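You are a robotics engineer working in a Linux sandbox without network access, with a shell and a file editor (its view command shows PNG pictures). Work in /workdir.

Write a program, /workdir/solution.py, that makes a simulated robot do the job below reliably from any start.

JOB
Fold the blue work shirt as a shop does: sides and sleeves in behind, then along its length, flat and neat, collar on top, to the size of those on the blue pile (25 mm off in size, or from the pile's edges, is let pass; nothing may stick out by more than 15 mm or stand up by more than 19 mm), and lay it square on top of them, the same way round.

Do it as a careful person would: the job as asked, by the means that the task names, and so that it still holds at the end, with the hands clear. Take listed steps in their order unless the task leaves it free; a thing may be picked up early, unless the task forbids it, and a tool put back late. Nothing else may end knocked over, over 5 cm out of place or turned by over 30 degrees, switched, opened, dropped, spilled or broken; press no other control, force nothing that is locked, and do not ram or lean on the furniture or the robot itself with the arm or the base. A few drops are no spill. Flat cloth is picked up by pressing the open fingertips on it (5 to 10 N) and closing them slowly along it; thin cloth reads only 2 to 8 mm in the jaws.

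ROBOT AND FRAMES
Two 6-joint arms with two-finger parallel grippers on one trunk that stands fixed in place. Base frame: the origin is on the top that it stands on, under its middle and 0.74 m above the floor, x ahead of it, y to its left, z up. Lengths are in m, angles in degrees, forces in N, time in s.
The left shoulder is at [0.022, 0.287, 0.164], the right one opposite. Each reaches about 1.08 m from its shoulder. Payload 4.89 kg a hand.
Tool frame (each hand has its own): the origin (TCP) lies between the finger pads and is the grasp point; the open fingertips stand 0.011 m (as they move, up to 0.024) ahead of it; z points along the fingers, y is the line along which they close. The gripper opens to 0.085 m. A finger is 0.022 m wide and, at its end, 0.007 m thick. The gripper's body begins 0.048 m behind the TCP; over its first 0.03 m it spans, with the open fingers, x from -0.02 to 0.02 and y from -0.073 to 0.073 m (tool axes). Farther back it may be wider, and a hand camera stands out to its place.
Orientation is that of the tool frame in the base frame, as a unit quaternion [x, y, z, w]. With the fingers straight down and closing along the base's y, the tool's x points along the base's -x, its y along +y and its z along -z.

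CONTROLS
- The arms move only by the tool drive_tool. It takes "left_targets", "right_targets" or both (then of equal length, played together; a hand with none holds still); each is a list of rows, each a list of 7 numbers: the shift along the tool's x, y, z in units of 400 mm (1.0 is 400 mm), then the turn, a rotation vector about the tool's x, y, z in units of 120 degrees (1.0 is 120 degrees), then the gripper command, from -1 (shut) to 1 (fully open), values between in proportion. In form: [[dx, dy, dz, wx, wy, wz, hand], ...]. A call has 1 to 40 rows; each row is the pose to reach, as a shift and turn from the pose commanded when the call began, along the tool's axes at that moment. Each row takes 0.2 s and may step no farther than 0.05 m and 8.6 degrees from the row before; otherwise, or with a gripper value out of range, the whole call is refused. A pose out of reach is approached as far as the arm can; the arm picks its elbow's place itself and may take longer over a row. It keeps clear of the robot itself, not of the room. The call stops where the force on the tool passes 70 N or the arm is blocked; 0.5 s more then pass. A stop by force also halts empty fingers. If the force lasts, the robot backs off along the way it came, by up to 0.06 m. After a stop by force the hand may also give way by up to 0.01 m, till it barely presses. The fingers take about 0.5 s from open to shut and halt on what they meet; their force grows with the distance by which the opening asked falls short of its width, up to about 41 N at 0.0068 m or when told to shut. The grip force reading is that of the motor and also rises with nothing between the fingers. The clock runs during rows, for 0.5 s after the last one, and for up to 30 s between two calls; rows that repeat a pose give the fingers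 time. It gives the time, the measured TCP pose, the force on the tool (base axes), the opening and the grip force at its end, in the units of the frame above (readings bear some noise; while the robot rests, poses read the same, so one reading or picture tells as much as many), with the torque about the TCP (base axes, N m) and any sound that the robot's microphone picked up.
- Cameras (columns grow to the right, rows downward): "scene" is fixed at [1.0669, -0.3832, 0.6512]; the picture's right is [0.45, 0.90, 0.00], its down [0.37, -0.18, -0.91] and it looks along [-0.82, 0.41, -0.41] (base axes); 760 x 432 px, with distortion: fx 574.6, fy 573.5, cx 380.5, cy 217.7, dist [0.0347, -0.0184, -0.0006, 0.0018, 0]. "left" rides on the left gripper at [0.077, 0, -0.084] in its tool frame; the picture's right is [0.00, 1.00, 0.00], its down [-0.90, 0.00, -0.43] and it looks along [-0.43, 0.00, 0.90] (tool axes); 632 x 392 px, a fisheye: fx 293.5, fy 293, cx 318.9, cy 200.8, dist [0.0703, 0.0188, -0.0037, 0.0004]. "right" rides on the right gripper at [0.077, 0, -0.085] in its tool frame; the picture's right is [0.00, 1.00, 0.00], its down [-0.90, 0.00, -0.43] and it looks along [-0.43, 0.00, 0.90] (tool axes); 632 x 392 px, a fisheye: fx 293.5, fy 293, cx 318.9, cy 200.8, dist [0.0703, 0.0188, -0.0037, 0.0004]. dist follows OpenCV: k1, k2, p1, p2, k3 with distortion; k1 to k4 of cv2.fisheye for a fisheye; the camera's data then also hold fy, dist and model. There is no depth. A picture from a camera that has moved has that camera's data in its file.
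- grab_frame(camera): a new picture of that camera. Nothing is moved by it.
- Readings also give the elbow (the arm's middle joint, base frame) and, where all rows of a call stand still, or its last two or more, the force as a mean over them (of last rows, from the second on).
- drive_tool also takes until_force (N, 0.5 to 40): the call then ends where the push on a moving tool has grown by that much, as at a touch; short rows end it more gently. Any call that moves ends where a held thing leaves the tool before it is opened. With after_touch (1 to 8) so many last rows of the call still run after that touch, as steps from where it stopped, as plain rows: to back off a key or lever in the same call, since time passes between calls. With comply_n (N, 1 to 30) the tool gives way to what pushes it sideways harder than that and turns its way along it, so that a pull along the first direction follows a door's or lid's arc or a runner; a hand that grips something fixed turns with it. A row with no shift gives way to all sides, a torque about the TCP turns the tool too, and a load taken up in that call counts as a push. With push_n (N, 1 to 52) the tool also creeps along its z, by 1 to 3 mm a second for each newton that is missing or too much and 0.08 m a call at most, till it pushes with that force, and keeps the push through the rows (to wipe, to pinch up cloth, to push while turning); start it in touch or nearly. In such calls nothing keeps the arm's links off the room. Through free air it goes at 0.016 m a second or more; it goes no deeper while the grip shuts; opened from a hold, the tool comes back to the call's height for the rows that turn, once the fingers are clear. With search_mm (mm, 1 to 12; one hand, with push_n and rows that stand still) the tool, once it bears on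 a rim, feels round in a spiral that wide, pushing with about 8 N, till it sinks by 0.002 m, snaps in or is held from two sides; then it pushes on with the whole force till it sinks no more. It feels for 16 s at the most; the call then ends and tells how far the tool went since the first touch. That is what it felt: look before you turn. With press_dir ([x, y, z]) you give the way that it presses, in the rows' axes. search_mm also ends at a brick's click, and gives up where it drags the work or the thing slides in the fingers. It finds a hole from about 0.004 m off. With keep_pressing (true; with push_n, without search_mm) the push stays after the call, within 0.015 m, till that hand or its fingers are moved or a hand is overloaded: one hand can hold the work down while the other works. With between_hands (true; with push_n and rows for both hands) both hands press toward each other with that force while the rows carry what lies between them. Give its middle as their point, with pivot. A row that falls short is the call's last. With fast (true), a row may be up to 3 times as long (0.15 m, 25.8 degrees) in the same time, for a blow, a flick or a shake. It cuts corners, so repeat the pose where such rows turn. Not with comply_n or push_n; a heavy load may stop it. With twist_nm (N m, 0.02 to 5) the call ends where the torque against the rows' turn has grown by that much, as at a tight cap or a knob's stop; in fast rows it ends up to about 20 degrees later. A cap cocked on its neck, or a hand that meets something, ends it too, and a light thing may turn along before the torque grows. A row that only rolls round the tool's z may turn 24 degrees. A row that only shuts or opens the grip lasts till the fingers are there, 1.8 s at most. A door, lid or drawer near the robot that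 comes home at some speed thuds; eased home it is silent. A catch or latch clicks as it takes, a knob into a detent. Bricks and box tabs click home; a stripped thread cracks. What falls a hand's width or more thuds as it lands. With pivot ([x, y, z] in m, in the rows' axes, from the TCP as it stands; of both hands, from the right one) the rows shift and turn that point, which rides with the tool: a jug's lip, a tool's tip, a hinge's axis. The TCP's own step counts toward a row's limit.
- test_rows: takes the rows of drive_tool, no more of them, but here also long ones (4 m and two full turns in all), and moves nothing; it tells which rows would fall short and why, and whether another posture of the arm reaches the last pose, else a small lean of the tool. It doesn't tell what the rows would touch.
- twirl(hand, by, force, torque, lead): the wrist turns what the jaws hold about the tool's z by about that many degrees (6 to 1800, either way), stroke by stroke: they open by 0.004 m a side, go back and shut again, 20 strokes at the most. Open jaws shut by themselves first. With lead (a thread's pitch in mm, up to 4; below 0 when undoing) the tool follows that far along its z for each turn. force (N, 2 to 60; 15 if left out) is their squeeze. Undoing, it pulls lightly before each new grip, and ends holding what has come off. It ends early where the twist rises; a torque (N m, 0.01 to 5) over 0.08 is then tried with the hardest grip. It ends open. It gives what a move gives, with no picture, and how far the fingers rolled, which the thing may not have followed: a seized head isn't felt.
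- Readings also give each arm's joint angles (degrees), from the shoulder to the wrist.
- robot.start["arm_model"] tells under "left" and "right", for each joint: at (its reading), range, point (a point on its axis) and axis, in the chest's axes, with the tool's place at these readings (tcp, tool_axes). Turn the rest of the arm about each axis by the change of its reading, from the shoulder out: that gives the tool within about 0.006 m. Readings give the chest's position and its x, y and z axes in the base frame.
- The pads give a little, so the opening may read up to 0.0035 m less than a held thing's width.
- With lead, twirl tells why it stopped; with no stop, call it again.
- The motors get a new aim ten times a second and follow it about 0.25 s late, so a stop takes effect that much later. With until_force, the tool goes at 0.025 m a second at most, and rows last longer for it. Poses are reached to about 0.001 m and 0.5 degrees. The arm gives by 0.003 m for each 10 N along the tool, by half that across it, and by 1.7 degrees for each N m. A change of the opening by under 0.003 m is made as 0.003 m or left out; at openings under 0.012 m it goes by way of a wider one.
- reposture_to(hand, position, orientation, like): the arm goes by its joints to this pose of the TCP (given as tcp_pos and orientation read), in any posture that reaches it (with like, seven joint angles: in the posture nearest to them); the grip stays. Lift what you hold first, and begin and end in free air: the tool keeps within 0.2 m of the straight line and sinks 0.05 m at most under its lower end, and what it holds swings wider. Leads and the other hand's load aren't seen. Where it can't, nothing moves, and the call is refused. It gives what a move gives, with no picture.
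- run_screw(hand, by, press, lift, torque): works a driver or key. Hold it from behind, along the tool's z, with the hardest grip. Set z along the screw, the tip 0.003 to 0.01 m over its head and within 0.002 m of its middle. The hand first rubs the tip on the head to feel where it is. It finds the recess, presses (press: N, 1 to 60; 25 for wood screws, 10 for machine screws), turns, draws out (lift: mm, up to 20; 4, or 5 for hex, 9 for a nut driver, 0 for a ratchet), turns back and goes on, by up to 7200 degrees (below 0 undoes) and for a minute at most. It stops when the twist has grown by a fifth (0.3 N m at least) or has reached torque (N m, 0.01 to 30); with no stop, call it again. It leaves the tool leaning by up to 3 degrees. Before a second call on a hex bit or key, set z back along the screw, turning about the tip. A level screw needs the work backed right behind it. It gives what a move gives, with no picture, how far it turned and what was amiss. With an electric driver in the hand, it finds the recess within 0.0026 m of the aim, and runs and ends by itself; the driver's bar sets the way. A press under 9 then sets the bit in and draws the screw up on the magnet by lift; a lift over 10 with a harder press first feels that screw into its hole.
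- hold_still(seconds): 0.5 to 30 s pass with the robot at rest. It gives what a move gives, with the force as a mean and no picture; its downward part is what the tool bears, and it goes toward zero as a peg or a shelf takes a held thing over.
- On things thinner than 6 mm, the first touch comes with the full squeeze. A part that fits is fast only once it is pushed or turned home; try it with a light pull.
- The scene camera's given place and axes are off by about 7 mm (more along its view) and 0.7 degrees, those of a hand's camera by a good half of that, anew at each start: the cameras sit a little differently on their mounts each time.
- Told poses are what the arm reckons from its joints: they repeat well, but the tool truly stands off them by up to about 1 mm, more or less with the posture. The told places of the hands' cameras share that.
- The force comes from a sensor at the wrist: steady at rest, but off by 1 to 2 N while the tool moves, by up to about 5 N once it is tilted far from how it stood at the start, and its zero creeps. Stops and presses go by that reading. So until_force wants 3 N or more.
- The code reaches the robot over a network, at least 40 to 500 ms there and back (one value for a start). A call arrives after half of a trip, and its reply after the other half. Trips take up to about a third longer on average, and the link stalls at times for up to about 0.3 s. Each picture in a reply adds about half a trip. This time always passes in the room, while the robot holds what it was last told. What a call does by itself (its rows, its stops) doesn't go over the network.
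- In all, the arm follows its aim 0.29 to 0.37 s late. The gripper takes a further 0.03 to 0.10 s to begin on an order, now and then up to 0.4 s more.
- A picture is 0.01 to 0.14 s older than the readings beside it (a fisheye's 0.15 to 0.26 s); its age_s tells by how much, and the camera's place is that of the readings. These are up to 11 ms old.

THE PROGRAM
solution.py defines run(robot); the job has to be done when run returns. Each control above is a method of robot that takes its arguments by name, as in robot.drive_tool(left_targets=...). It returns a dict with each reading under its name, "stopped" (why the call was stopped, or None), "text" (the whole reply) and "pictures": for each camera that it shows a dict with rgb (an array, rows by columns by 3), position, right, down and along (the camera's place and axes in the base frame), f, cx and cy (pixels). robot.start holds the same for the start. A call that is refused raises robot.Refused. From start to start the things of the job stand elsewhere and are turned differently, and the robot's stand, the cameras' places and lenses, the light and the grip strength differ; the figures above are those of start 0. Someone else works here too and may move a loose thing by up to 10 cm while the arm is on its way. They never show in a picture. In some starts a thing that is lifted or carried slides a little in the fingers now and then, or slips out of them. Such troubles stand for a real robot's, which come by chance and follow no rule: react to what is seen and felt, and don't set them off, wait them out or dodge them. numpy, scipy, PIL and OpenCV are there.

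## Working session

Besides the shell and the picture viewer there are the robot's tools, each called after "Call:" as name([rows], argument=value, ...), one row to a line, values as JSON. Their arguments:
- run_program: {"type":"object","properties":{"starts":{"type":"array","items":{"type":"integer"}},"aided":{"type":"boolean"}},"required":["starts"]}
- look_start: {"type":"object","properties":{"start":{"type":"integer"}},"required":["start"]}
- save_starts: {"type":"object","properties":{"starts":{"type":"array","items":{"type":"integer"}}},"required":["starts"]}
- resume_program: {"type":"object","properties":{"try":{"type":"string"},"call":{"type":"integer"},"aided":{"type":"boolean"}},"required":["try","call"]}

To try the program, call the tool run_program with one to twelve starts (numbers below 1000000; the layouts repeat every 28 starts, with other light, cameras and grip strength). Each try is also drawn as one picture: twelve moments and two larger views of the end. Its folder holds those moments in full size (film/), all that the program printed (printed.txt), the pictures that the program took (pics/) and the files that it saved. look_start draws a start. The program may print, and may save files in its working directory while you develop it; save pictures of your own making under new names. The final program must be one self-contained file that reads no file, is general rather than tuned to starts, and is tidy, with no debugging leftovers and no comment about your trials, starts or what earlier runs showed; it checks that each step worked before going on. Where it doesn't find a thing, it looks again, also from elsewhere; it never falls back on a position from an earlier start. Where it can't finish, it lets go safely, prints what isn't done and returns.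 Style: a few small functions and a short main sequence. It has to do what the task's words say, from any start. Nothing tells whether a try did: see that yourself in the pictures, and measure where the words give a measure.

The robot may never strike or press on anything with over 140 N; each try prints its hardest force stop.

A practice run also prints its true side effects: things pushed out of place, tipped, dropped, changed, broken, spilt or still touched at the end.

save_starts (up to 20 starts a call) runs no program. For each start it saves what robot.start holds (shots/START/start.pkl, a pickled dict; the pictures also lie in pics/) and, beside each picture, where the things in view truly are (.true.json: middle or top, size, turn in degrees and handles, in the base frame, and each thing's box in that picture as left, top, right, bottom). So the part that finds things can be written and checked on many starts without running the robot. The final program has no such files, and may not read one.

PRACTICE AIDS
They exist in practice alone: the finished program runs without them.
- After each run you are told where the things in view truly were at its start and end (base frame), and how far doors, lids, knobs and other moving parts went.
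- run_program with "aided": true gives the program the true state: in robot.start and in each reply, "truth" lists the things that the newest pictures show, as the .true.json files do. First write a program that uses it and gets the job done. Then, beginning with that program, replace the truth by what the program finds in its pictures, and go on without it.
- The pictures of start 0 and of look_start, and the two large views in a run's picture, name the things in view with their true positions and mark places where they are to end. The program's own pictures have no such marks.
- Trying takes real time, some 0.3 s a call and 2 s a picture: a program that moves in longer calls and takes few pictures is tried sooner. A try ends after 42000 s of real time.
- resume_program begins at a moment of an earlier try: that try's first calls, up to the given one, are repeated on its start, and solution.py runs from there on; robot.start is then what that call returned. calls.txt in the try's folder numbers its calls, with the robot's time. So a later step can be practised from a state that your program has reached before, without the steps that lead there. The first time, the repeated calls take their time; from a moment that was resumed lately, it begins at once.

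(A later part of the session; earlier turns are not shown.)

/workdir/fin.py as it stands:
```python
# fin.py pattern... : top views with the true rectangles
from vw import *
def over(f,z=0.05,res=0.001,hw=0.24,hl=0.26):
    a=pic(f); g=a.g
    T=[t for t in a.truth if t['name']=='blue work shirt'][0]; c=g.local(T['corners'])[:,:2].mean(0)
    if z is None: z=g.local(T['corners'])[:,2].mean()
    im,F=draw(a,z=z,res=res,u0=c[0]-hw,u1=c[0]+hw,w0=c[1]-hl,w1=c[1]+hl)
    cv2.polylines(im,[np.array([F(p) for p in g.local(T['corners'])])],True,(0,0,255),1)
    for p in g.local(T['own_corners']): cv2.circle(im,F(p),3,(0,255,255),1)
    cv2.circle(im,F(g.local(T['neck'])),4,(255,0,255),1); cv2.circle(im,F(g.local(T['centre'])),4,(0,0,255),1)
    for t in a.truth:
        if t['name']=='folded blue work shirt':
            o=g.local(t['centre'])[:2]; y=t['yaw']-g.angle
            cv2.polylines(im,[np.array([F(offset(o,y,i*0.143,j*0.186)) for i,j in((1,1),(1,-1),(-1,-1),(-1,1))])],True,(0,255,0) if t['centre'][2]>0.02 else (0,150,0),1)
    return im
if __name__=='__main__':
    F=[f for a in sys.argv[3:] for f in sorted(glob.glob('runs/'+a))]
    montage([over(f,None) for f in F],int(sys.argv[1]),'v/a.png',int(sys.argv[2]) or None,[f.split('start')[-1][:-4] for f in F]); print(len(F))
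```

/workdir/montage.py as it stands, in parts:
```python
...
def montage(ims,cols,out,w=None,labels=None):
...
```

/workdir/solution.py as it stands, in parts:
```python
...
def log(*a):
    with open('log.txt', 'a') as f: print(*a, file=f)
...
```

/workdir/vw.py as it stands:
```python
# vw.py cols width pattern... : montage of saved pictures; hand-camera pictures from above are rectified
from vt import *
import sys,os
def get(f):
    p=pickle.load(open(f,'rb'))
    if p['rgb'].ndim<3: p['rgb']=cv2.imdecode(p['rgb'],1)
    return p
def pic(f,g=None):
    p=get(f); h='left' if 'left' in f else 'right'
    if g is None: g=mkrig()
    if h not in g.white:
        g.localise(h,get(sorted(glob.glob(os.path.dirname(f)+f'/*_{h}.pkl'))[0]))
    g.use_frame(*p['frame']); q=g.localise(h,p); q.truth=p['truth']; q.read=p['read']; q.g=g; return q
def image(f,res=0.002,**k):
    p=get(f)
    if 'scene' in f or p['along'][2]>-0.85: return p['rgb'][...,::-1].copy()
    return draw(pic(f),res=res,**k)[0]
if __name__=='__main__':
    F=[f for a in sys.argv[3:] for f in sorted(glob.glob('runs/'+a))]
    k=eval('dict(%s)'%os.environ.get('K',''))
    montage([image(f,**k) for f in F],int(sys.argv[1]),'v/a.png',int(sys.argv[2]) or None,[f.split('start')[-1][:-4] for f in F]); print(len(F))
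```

View /workdir/v/a.png

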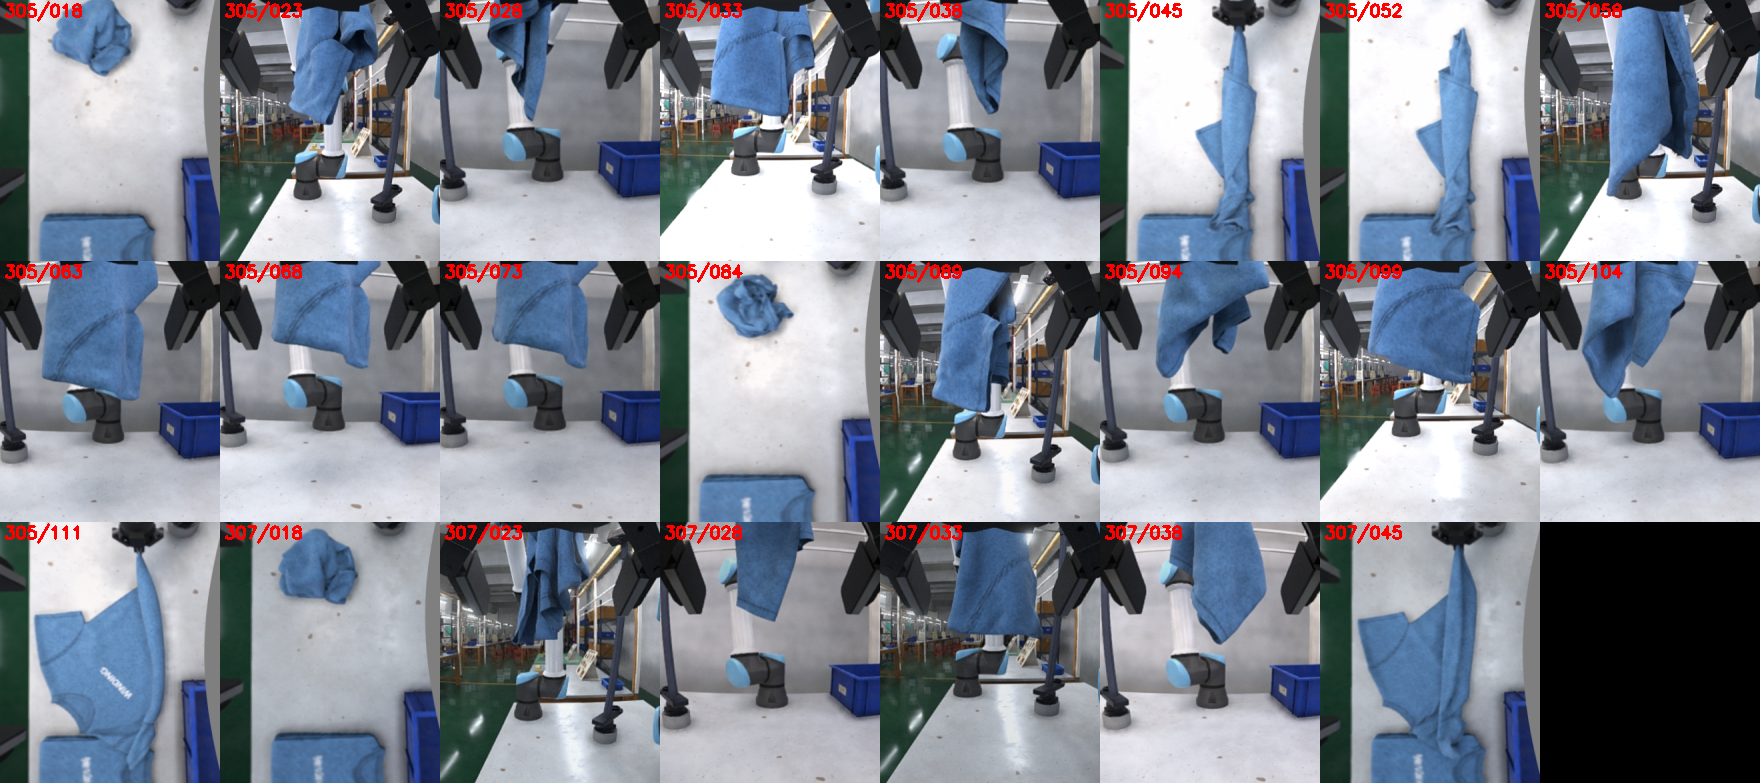

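```bash
cd /workdir && python - <<'E'
from fin import *
import re
G=lambda d,p:sorted(glob.glob(f'runs/028_start{d}/*{p}.pkl'))
ims=[];N=[]
for f in G(302,'folded_left')[1:]+G(302,'packet_left')[:1]+G(295,'folded_left')[-1:]:
    ims.append(cv2.resize(over(f,None,0.0012,0.26,0.22),(430,330))); N.append(f[14:])
for d in (285,292):
    F=[f for f in G(d,'spread_left') if get(f)['where']=='spread>seek']
    for f in ([F[0]] if d==285 else [F[0],F[-1]])+G(d,'take_fold_line_left')[:1]:
        ims.append(cv2.resize(image(f,0.0024,u0=-0.15,u1=0.85,w0=-0.12,w1=0.62),(430,330))); N.append(f[14:])
for f in G(302,'folded_left')[:1]+G(307,'take_fold_line_left')+G(307,'folded_left')[:1]:
    ims.append(cv2.resize(image(f,0.0024,u0=-0.05,u1=0.9,w0=-0.12,w1=0.6),(430,330))); N.append(f[14:])
montage(ims,4,'v/a.png',None,N)
E
grep -E "lay_on_pile|fold_length|feel_top |truth" runs/028_start302/log.txt | sed 's/ wall [0-9]*//' | sed -n '/fold_length/,$p' | cut -c1-170 | head -28
```

```text
69 fold_length>fold_length>pinch t 224.1 | l [0.406, 0.278, 0.023] w0.0659 F[0.1, 0.1, 2.2] | r [0.407, 0.044, 0.022] w0.0647 F[0.4, -0.4, 0.2] 
70 fold_length>fold_length>pinch t 227.9 | l [0.406, 0.278, 0.029] w0.0066 F[-1.1, 0.4, 9.8] | r [0.407, 0.044, 0.026] w0.0035 F[0.3, -0.6, 6.8] 
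71 fold_length>fold_length>follow t 236.3 | l [0.053, 0.282, 0.04] w0.0066 F[1.4, -0.0, 2.4] | r [0.056, 0.036, 0.04] w0.0035 F[0.4, -0.0, 0.6] 
72 fold_length>fold_length>release t 241.8 | l [0.499, 0.298, 0.549] w0.085 F[0.6, -0.6, 0.1] | r [0.051, 0.079, 0.36] w0.085 F[-0.1, -0.2, 0.1] 
      truth [[0.298, 0.229, 0.01], [0.258, 0.077, 0.003], [0.297, 0.173, 0.007], [0.251, 0.147, 0.011], [0.383, 0.187, 0.002]] top 0.038
      truth [[0.134, 0.319, 0.003], [0.286, 0.265, 0.003], [0.186, 0.309, 0.005], [0.215, 0.264, 0.01], [0.178, 0.403, 0.002]] top 0.041
      truth [[0.134, 0.319, 0.003], [0.286, 0.265, 0.003], [0.186, 0.309, 0.005], [0.215, 0.264, 0.01], [0.178, 0.403, 0.002]] top 0.041
      truth [[0.134, 0.319, 0.003], [0.286, 0.265, 0.003], [0.186, 0.309, 0.005], [0.215, 0.264, 0.01], [0.178, 0.403, 0.002]] top 0.041
90 feel_top t 292.2 | l [0.558, 0.228, 0.122] w0.0402 F[-0.1, -0.2, 0.1] | r [0.05, 0.08, 0.361] w0.085 F[-0.2, -0.2, -0.2] 
91 feel_top t 296.0 | l [0.558, 0.228, 0.061] w0.0402 F[0.3, -0.3, 0.7] | r [0.05, 0.08, 0.361] w0.085 F[0.1, -0.1, -0.1] stopped in row 14 (left hand): the force on the 
92 feel_top t 297.9 | l [0.558, 0.228, 0.223] w0.0402 F[0.4, -0.1, -0.2] | r [0.05, 0.08, 0.361] w0.085 F[-0.0, -0.1, 0.0] 
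    feel_top 0.038812122914781394
93 lay_on_pile>lay_on_pile>pinch t 302.3 | l [0.324, 0.268, 0.024] w0.0698 F[-0.4, 0.5, 9.1] | r [0.322, 0.071, 0.022] w0.0686 F[-1.1, 0.1, 1.6] 
94 lay_on_pile>lay_on_pile>pinch t 309.2 | l [0.325, 0.268, 0.035] w0.007 F[-0.1, -1.8, 7.3] | r [0.323, 0.07, 0.028] w0.0074 F[-1.6, -0.1, 7.3] 
95 lay_on_pile>lay_on_pile t 311.6 | l [0.324, 0.269, 0.12] w0.0402 F[0.4, 0.1, -0.5] | r [0.323, 0.07, 0.028] w0.0074 F[-1.8, -0.8, 7.6] 
96 lay_on_pile>lay_on_pile>pinch t 314.4 | l [0.324, 0.229, 0.022] w0.069 F[0.0, 1.1, 10.0] | r [0.323, 0.07, 0.028] w0.0074 F[-1.8, -0.3, 7.3] 
97 lay_on_pile>lay_on_pile>pinch t 318.5 | l [0.325, 0.23, 0.032] w0.009 F[-2.6, -1.1, 11.0] | r [0.323, 0.07, 0.028] w0.0074 F[-1.5, -0.4, 7.5] 
98 lay_on_pile>lay_on_pile>follow t 324.3 | l [0.666, 0.237, 0.077] w0.0086 F[2.2, -3.0, 2.9] | r [0.656, 0.069, 0.078] w0.0062 F[0.5, 2.3, 1.5] 
99 lay_on_pile>lay_on_pile>release t 330.0 | l [0.499, 0.299, 0.548] w0.085 F[0.6, -0.5, -0.3] | r [0.048, 0.079, 0.357] w0.085 F[-0.2, -0.4, 0.8] 
      truth [[0.479, 0.314, 0.041], [0.643, 0.283, 0.052], [0.563, 0.307, 0.045], [0.585, 0.266, 0.05], [0.547, 0.396, 0.043]] top 0.086 corners [[0.438, 0.374, 0.061], [
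      truth [[0.479, 0.314, 0.041], [0.643, 0.283, 0.052], [0.563, 0.307, 0.045], [0.585, 0.266, 0.05], [0.547, 0.396, 0.043]] top 0.086 corners [[0.438, 0.374, 0.061], [
      truth [[0.479, 0.315, 0.041], [0.644, 0.282, 0.051], [0.563, 0.307, 0.046], [0.585, 0.266, 0.05], [0.55, 0.397, 0.043]] top 0.081 corners [[0.438, 0.373, 0.06], [0.
      truth [[0.479, 0.315, 0.041], [0.644, 0.282, 0.051], [0.563, 0.307, 0.046], [0.585, 0.266, 0.05], [0.55, 0.397, 0.043]] top 0.081 corners [[0.438, 0.373, 0.06], [0.
      truth [[0.479, 0.315, 0.041], [0.644, 0.282, 0.051], [0.563, 0.307, 0.046], [0.585, 0.266, 0.05], [0.55, 0.397, 0.043]] top 0.081 corners [[0.438, 0.373, 0.06], [0.
      truth [[0.479, 0.315, 0.041], [0.644, 0.282, 0.051], [0.563, 0.307, 0.046], [0.585, 0.266, 0.05], [0.55, 0.397, 0.043]] top 0.081
      truth [[0.479, 0.315, 0.041], [0.644, 0.282, 0.051], [0.563, 0.307, 0.046], [0.585, 0.266, 0.05], [0.55, 0.397, 0.043]] top 0.081
      truth [[0.398, 0.329, 0.041], [0.562, 0.295, 0.051], [0.481, 0.32, 0.046], [0.503, 0.279, 0.05], [0.469, 0.411, 0.043]] top 0.081
```

View /workdir/v/a.png

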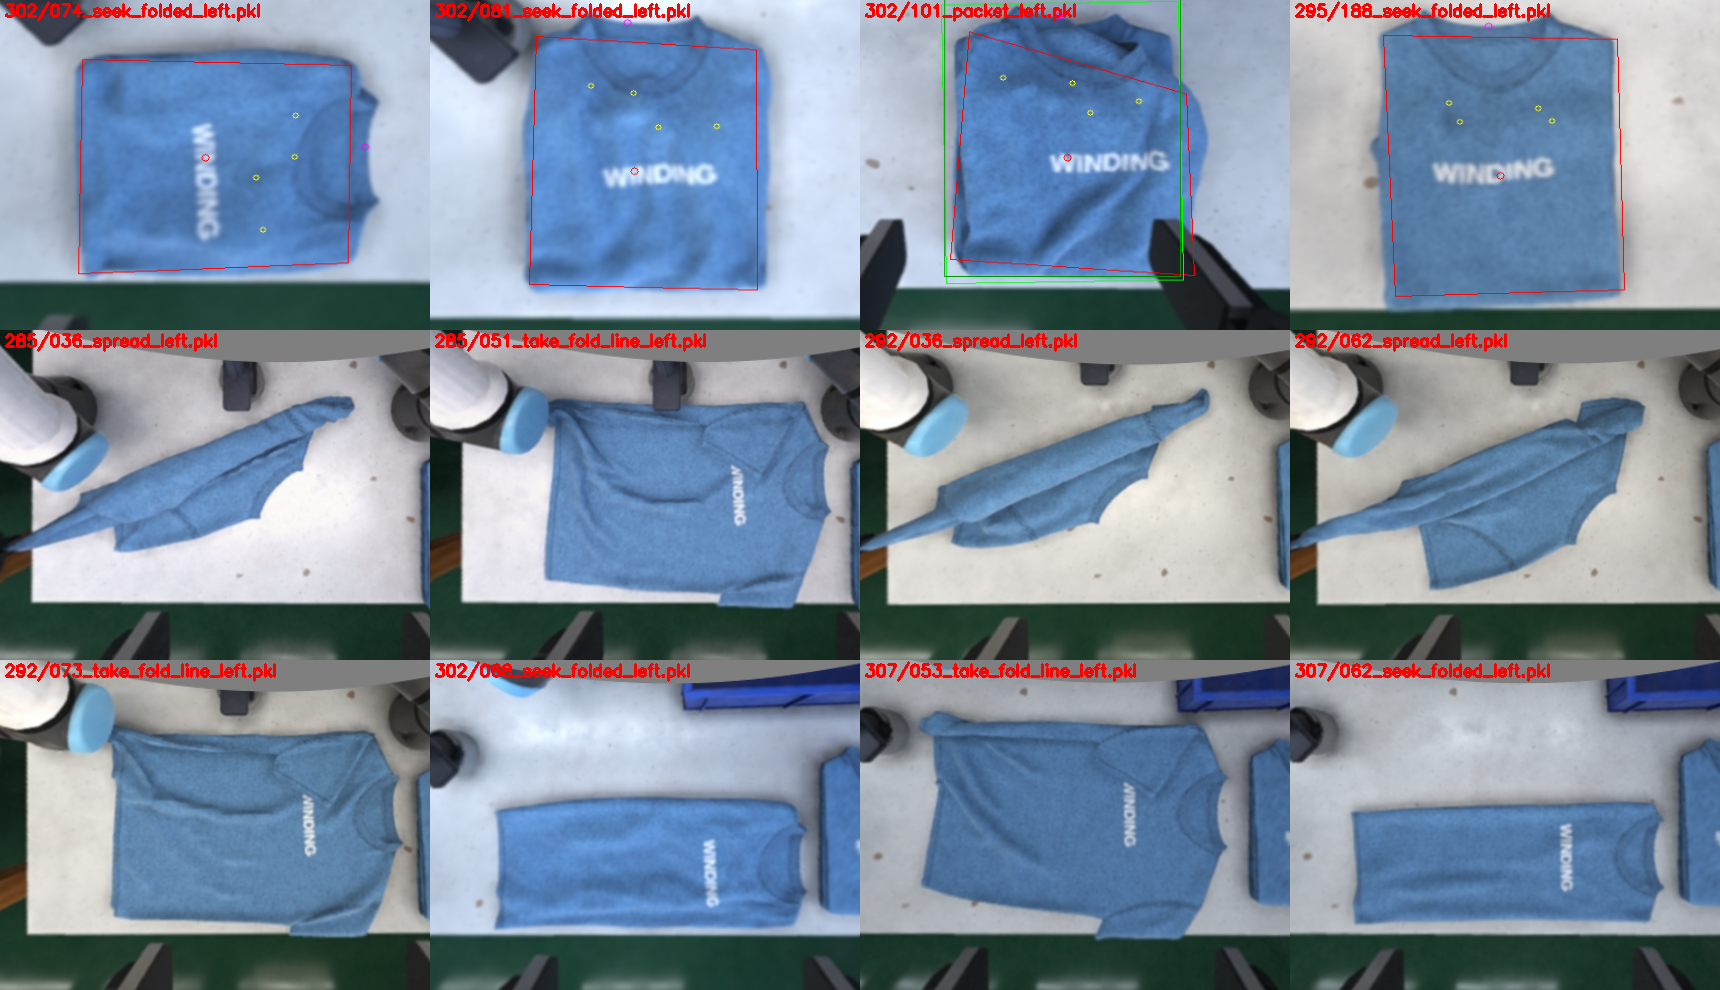

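```bash
cd /workdir && cat > jw.py <<'E'
import glob,re,sys,numpy as np
for d in sorted(glob.glob('runs/'+sys.argv[1])):
    try: L=open(d+'/log.txt').read().split('\n')
    except: continue
    T=None;J=[];pre=None
    for l in L:
        if 'truth' in l:
            T=np.array(eval(l.split('truth')[1].split('top')[0]))
            if J: print(d[5:],J,'du',(T-pre)[:,0].round(3),'dw',(T-pre)[:,1].round(3)); J=[]
            pre=T
        if 'lay_on_pile>pinch' in l and re.search(r'l \[[^]]*\] w0\.0[01]',l): J.append(re.findall(r'w(0\.0[01]\d*)',l))
E
python jw.py '019*';python jw.py '02*'; grep -h "^ROLL_Z\|^ROLL_U" runs/02[0123]_start{174,196,224,266}/solution.py 2>/dev/null
```

```text
021_start196 [['0.0126', '0.0081']] du [0.28  0.361 0.365 0.354 0.357] dw [0.021 0.006 0.003 0.004 0.002]
021_start198 [['0.0119', '0.0105']] du [0.305 0.365 0.357 0.353 0.352] dw [ 0.028  0.017  0.003  0.005 -0.002]
021_start199 [['0.0056', '0.0088'], ['0.0144', '0.0088']] du [0.291 0.365 0.37  0.355 0.361] dw [ 0.011 -0.002  0.003  0.009 -0.012]
021_start202 [['0.0095', '0.0084']] du [0.313 0.359 0.36  0.35  0.361] dw [0.039 0.003 0.003 0.004 0.007]
022_start224 [['0.0101', '0.0079']] du [0.303 0.353 0.346 0.343 0.342] dw [-0.001  0.011  0.     0.005 -0.003]
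022_start225 [['0.0092', '0.0076']] du [0.304 0.365 0.352 0.348 0.34 ] dw [-0.003 -0.006 -0.001  0.    -0.002]
022_start228 [['0.0125', '0.0075']] du [0.331 0.365 0.35  0.344 0.337] dw [ 0.001  0.014 -0.002 -0.001 -0.006]
022_start231 [['0.0105', '0.0096']] du [0.304 0.338 0.345 0.337 0.333] dw [-0.01   0.001 -0.003  0.001 -0.004]
023_start266 [['0.0108', '0.0085']] du [0.286 0.344 0.354 0.35  0.343] dw [ 0.024  0.001 -0.005 -0.002 -0.009]
023_start270 [['0.0116', '0.0072']] du [0.264 0.334 0.333 0.327 0.332] dw [ 0.05   0.027  0.002  0.012 -0.003]
023_start271 [['0.0099', '0.0083']] du [0.322 0.33  0.341 0.335 0.329] dw [-0.006  0.002 -0.005 -0.001 -0.005]
023_start274 [['0.0108', '0.0069']] du [0.3   0.36  0.363 0.349 0.349] dw [-0.013  0.003 -0.002  0.004 -0.007]
023_start275 [['0.01', '0.0084']] du [0.331 0.347 0.35  0.34  0.338] dw [ 0.008 -0.003  0.002  0.007 -0.005]
023_start278 [['0.0104', '0.0081']] du [0.331 0.347 0.347 0.344 0.341] dw [ 0.01   0.014  0.002  0.    -0.003]
028_start292 [['0.0084', '0.0077']] du [0.344 0.364 0.359 0.354 0.356] dw [-0.006 -0.004 -0.006 -0.017 -0.003]
028_start294 [['0.0108', '0.0069']] du [0.324 0.347 0.348 0.338 0.298] dw [-0.013  0.007  0.006  0.009 -0.007]
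028_start295 [['0.0116', '0.0096']] du [0.297 0.36  0.35  0.337 0.341] dw [ 0.019  0.018 -0.002  0.007 -0.008]
028_start296 [['0.0089', '0.0079']] du [0.281 0.346 0.346 0.343 0.339] dw [ 0.039  0.007 -0.003  0.001 -0.004]
028_start297 [['0.0133', '0.0083']] du [0.329 0.342 0.353 0.349 0.344] dw [ 0.006 -0.001  0.004  0.001  0.001]
028_start300 [['0.0088', '0.0088']] du [0.33  0.342 0.347 0.346 0.339] dw [-0.002 -0.004 -0.006 -0.002 -0.009]
028_start301 [['0.0125', '0.0082']] du [0.322 0.359 0.352 0.357 0.344] dw [ 0.028  0.01   0.002  0.003 -0.002]
028_start302 [['0.007', '0.0074'], ['0.009', '0.0074']] du [0.345 0.357 0.377 0.37  0.369] dw [-0.005  0.018 -0.002  0.002 -0.007]
028_start304 [['0.0109', '0.0109']] du [0.305 0.343 0.345 0.332 0.332] dw [-0.006  0.002  0.     0.006  0.   ]
028_start305 [['0.0084', '0.0076']] du [0.331 0.35  0.359 0.346 0.349] dw [-0.003  0.001  0.     0.008 -0.003]
028_start307 [['0.0109', '0.0081']] du [0.294 0.343 0.353 0.343 0.339] dw [ 0.001  0.02   0.001  0.005 -0.002]
ROLL_Z, INSET, TOP_PINCH, TOP_LEAN, TOP_ALONG, PRESS, PARK = 0.23, 0.026, 0.065, 7, 0.23, 5, 0.955
ROLL_Z, INSET, TOP_PINCH, TOP_LEAN, TOP_ALONG, PRESS, PARK = 0.26, 0.026, 0.068, 7, 0.23, 5, 0.955
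ROLL_U, ROLL_MID, THIN = 0.5, (0.3, 0.22, 0.1, 0.08), 0.008
ROLL_Z, INSET, TOP_PINCH, TOP_LEAN, TOP_ALONG, PRESS, PARK = 0.25, 0.026, 0.068, 7, 0.225, 5, 0.955
ROLL_U, ROLL_MID, THIN = 0.52, (0.3, 0.22, 0.1, 0.08), 0.008
ROLL_Z, INSET, TOP_PINCH, TOP_LEAN, TOP_ALONG, PRESS, PARK = 0.25, 0.026, 0.068, 7, 0.225, 5, 0.955
ROLL_U, ROLL_MID, THIN = 0.52, (0.3, 0.22, 0.1, 0.08), 0.008
```

```bash
cd /workdir && cat st.py && python st.py '028*'
```

```text
from vw import *
import core
def relief(A,B,c,res=0.0012,half=0.24):
    g=np.stack(np.meshgrid(np.arange(-half,half,res)+c[0],np.arange(half,-half,-res)+c[1]),-1)
    Z=np.arange(-0.01,0.105,0.001); S=[]
    def hp(q,z):
        i=q.sample(q.rgb.mean(2)/255,g,z); i=i-cv2.GaussianBlur(i,(0,0),3); return i
    for z in Z:
        a,b=hp(A,z),hp(B,z); G=lambda x:cv2.GaussianBlur(x,(0,0),6)
        S.append(np.max([G(a*np.roll(b,k,0))/np.sqrt(G(a*a)*G(b*b)+1e-12) for k in(-1,0,1)],0))
    S=np.array(S); return Z[S.argmax(0)],S.max(0),(A.sample(A.rgb.mean(2)/255,g,0.06)+1)*127
if __name__=='__main__':
  ims=[];N=[]
  for d in [d for a in sys.argv[1:] for d in sorted(glob.glob('runs/'+a))]:
    F=sorted(glob.glob(d+'/*packet_left.pkl'))
    for i in range(0,len(F)-1,2):
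        A,B=pic(F[i]),pic(F[i+1]); t=[t for t in A.truth if t['name']=='blue work shirt'][0]; c=A.g.local(t['centre'])
        H,Q,I=relief(A,B,c); ok=Q>0.45; m=H[70:-70,100:-100][ok[70:-70,100:-100]]
        im=cv2.applyColorMap(np.uint8(np.clip((H-0.04)/0.05,0,1)*255),cv2.COLORMAP_JET); im[~ok]=0
        if i==0: ims.append(cv2.cvtColor(np.uint8(I),cv2.COLOR_GRAY2BGR)); N.append(d[-3:])
        ims.append(im); N.append('%s top %.3f med %.3f p99 %.3f'%(d[-3:],t['top_z'],np.median(m),np.percentile(m,99))); print(N[-1],ok.mean())
  montage(ims,int(os.environ.get('C',4)),'v/a.png',None,N)
292 top 0.088 med 0.060 p99 0.103 0.751725
292 top 0.074 med 0.059 p99 0.104 0.7599875
295 top 0.083 med 0.064 p99 0.103 0.76276875
295 top 0.076 med 0.063 p99 0.104 0.77485
296 top 0.088 med 0.062 p99 0.104 0.6953875
296 top 0.078 med 0.057 p99 0.104 0.7245
297 top 0.083 med 0.060 p99 0.104 0.75975
297 top 0.074 med 0.059 p99 0.104 0.7581125
300 top 0.080 med 0.060 p99 0.104 0.76551875
300 top 0.074 med 0.060 p99 0.104 0.7711625
301 top 0.084 med 0.066 p99 0.104 0.71001875
301 top 0.073 med 0.065 p99 0.104 0.73144375
302 top 0.086 med 0.063 p99 0.104 0.78636875
302 top 0.081 med 0.062 p99 0.104 0.80305
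304 top 0.081 med 0.055 p99 0.101 0.72726875
304 top 0.072 med 0.055 p99 0.069 0.73875625
305 top 0.080 med 0.056 p99 0.104 0.77809375
305 top 0.076 med 0.053 p99 0.104 0.787875
307 top 0.085 med 0.055 p99 0.104 0.6986875
307 top 0.071 med 0.053 p99 0.104 0.7283375
```

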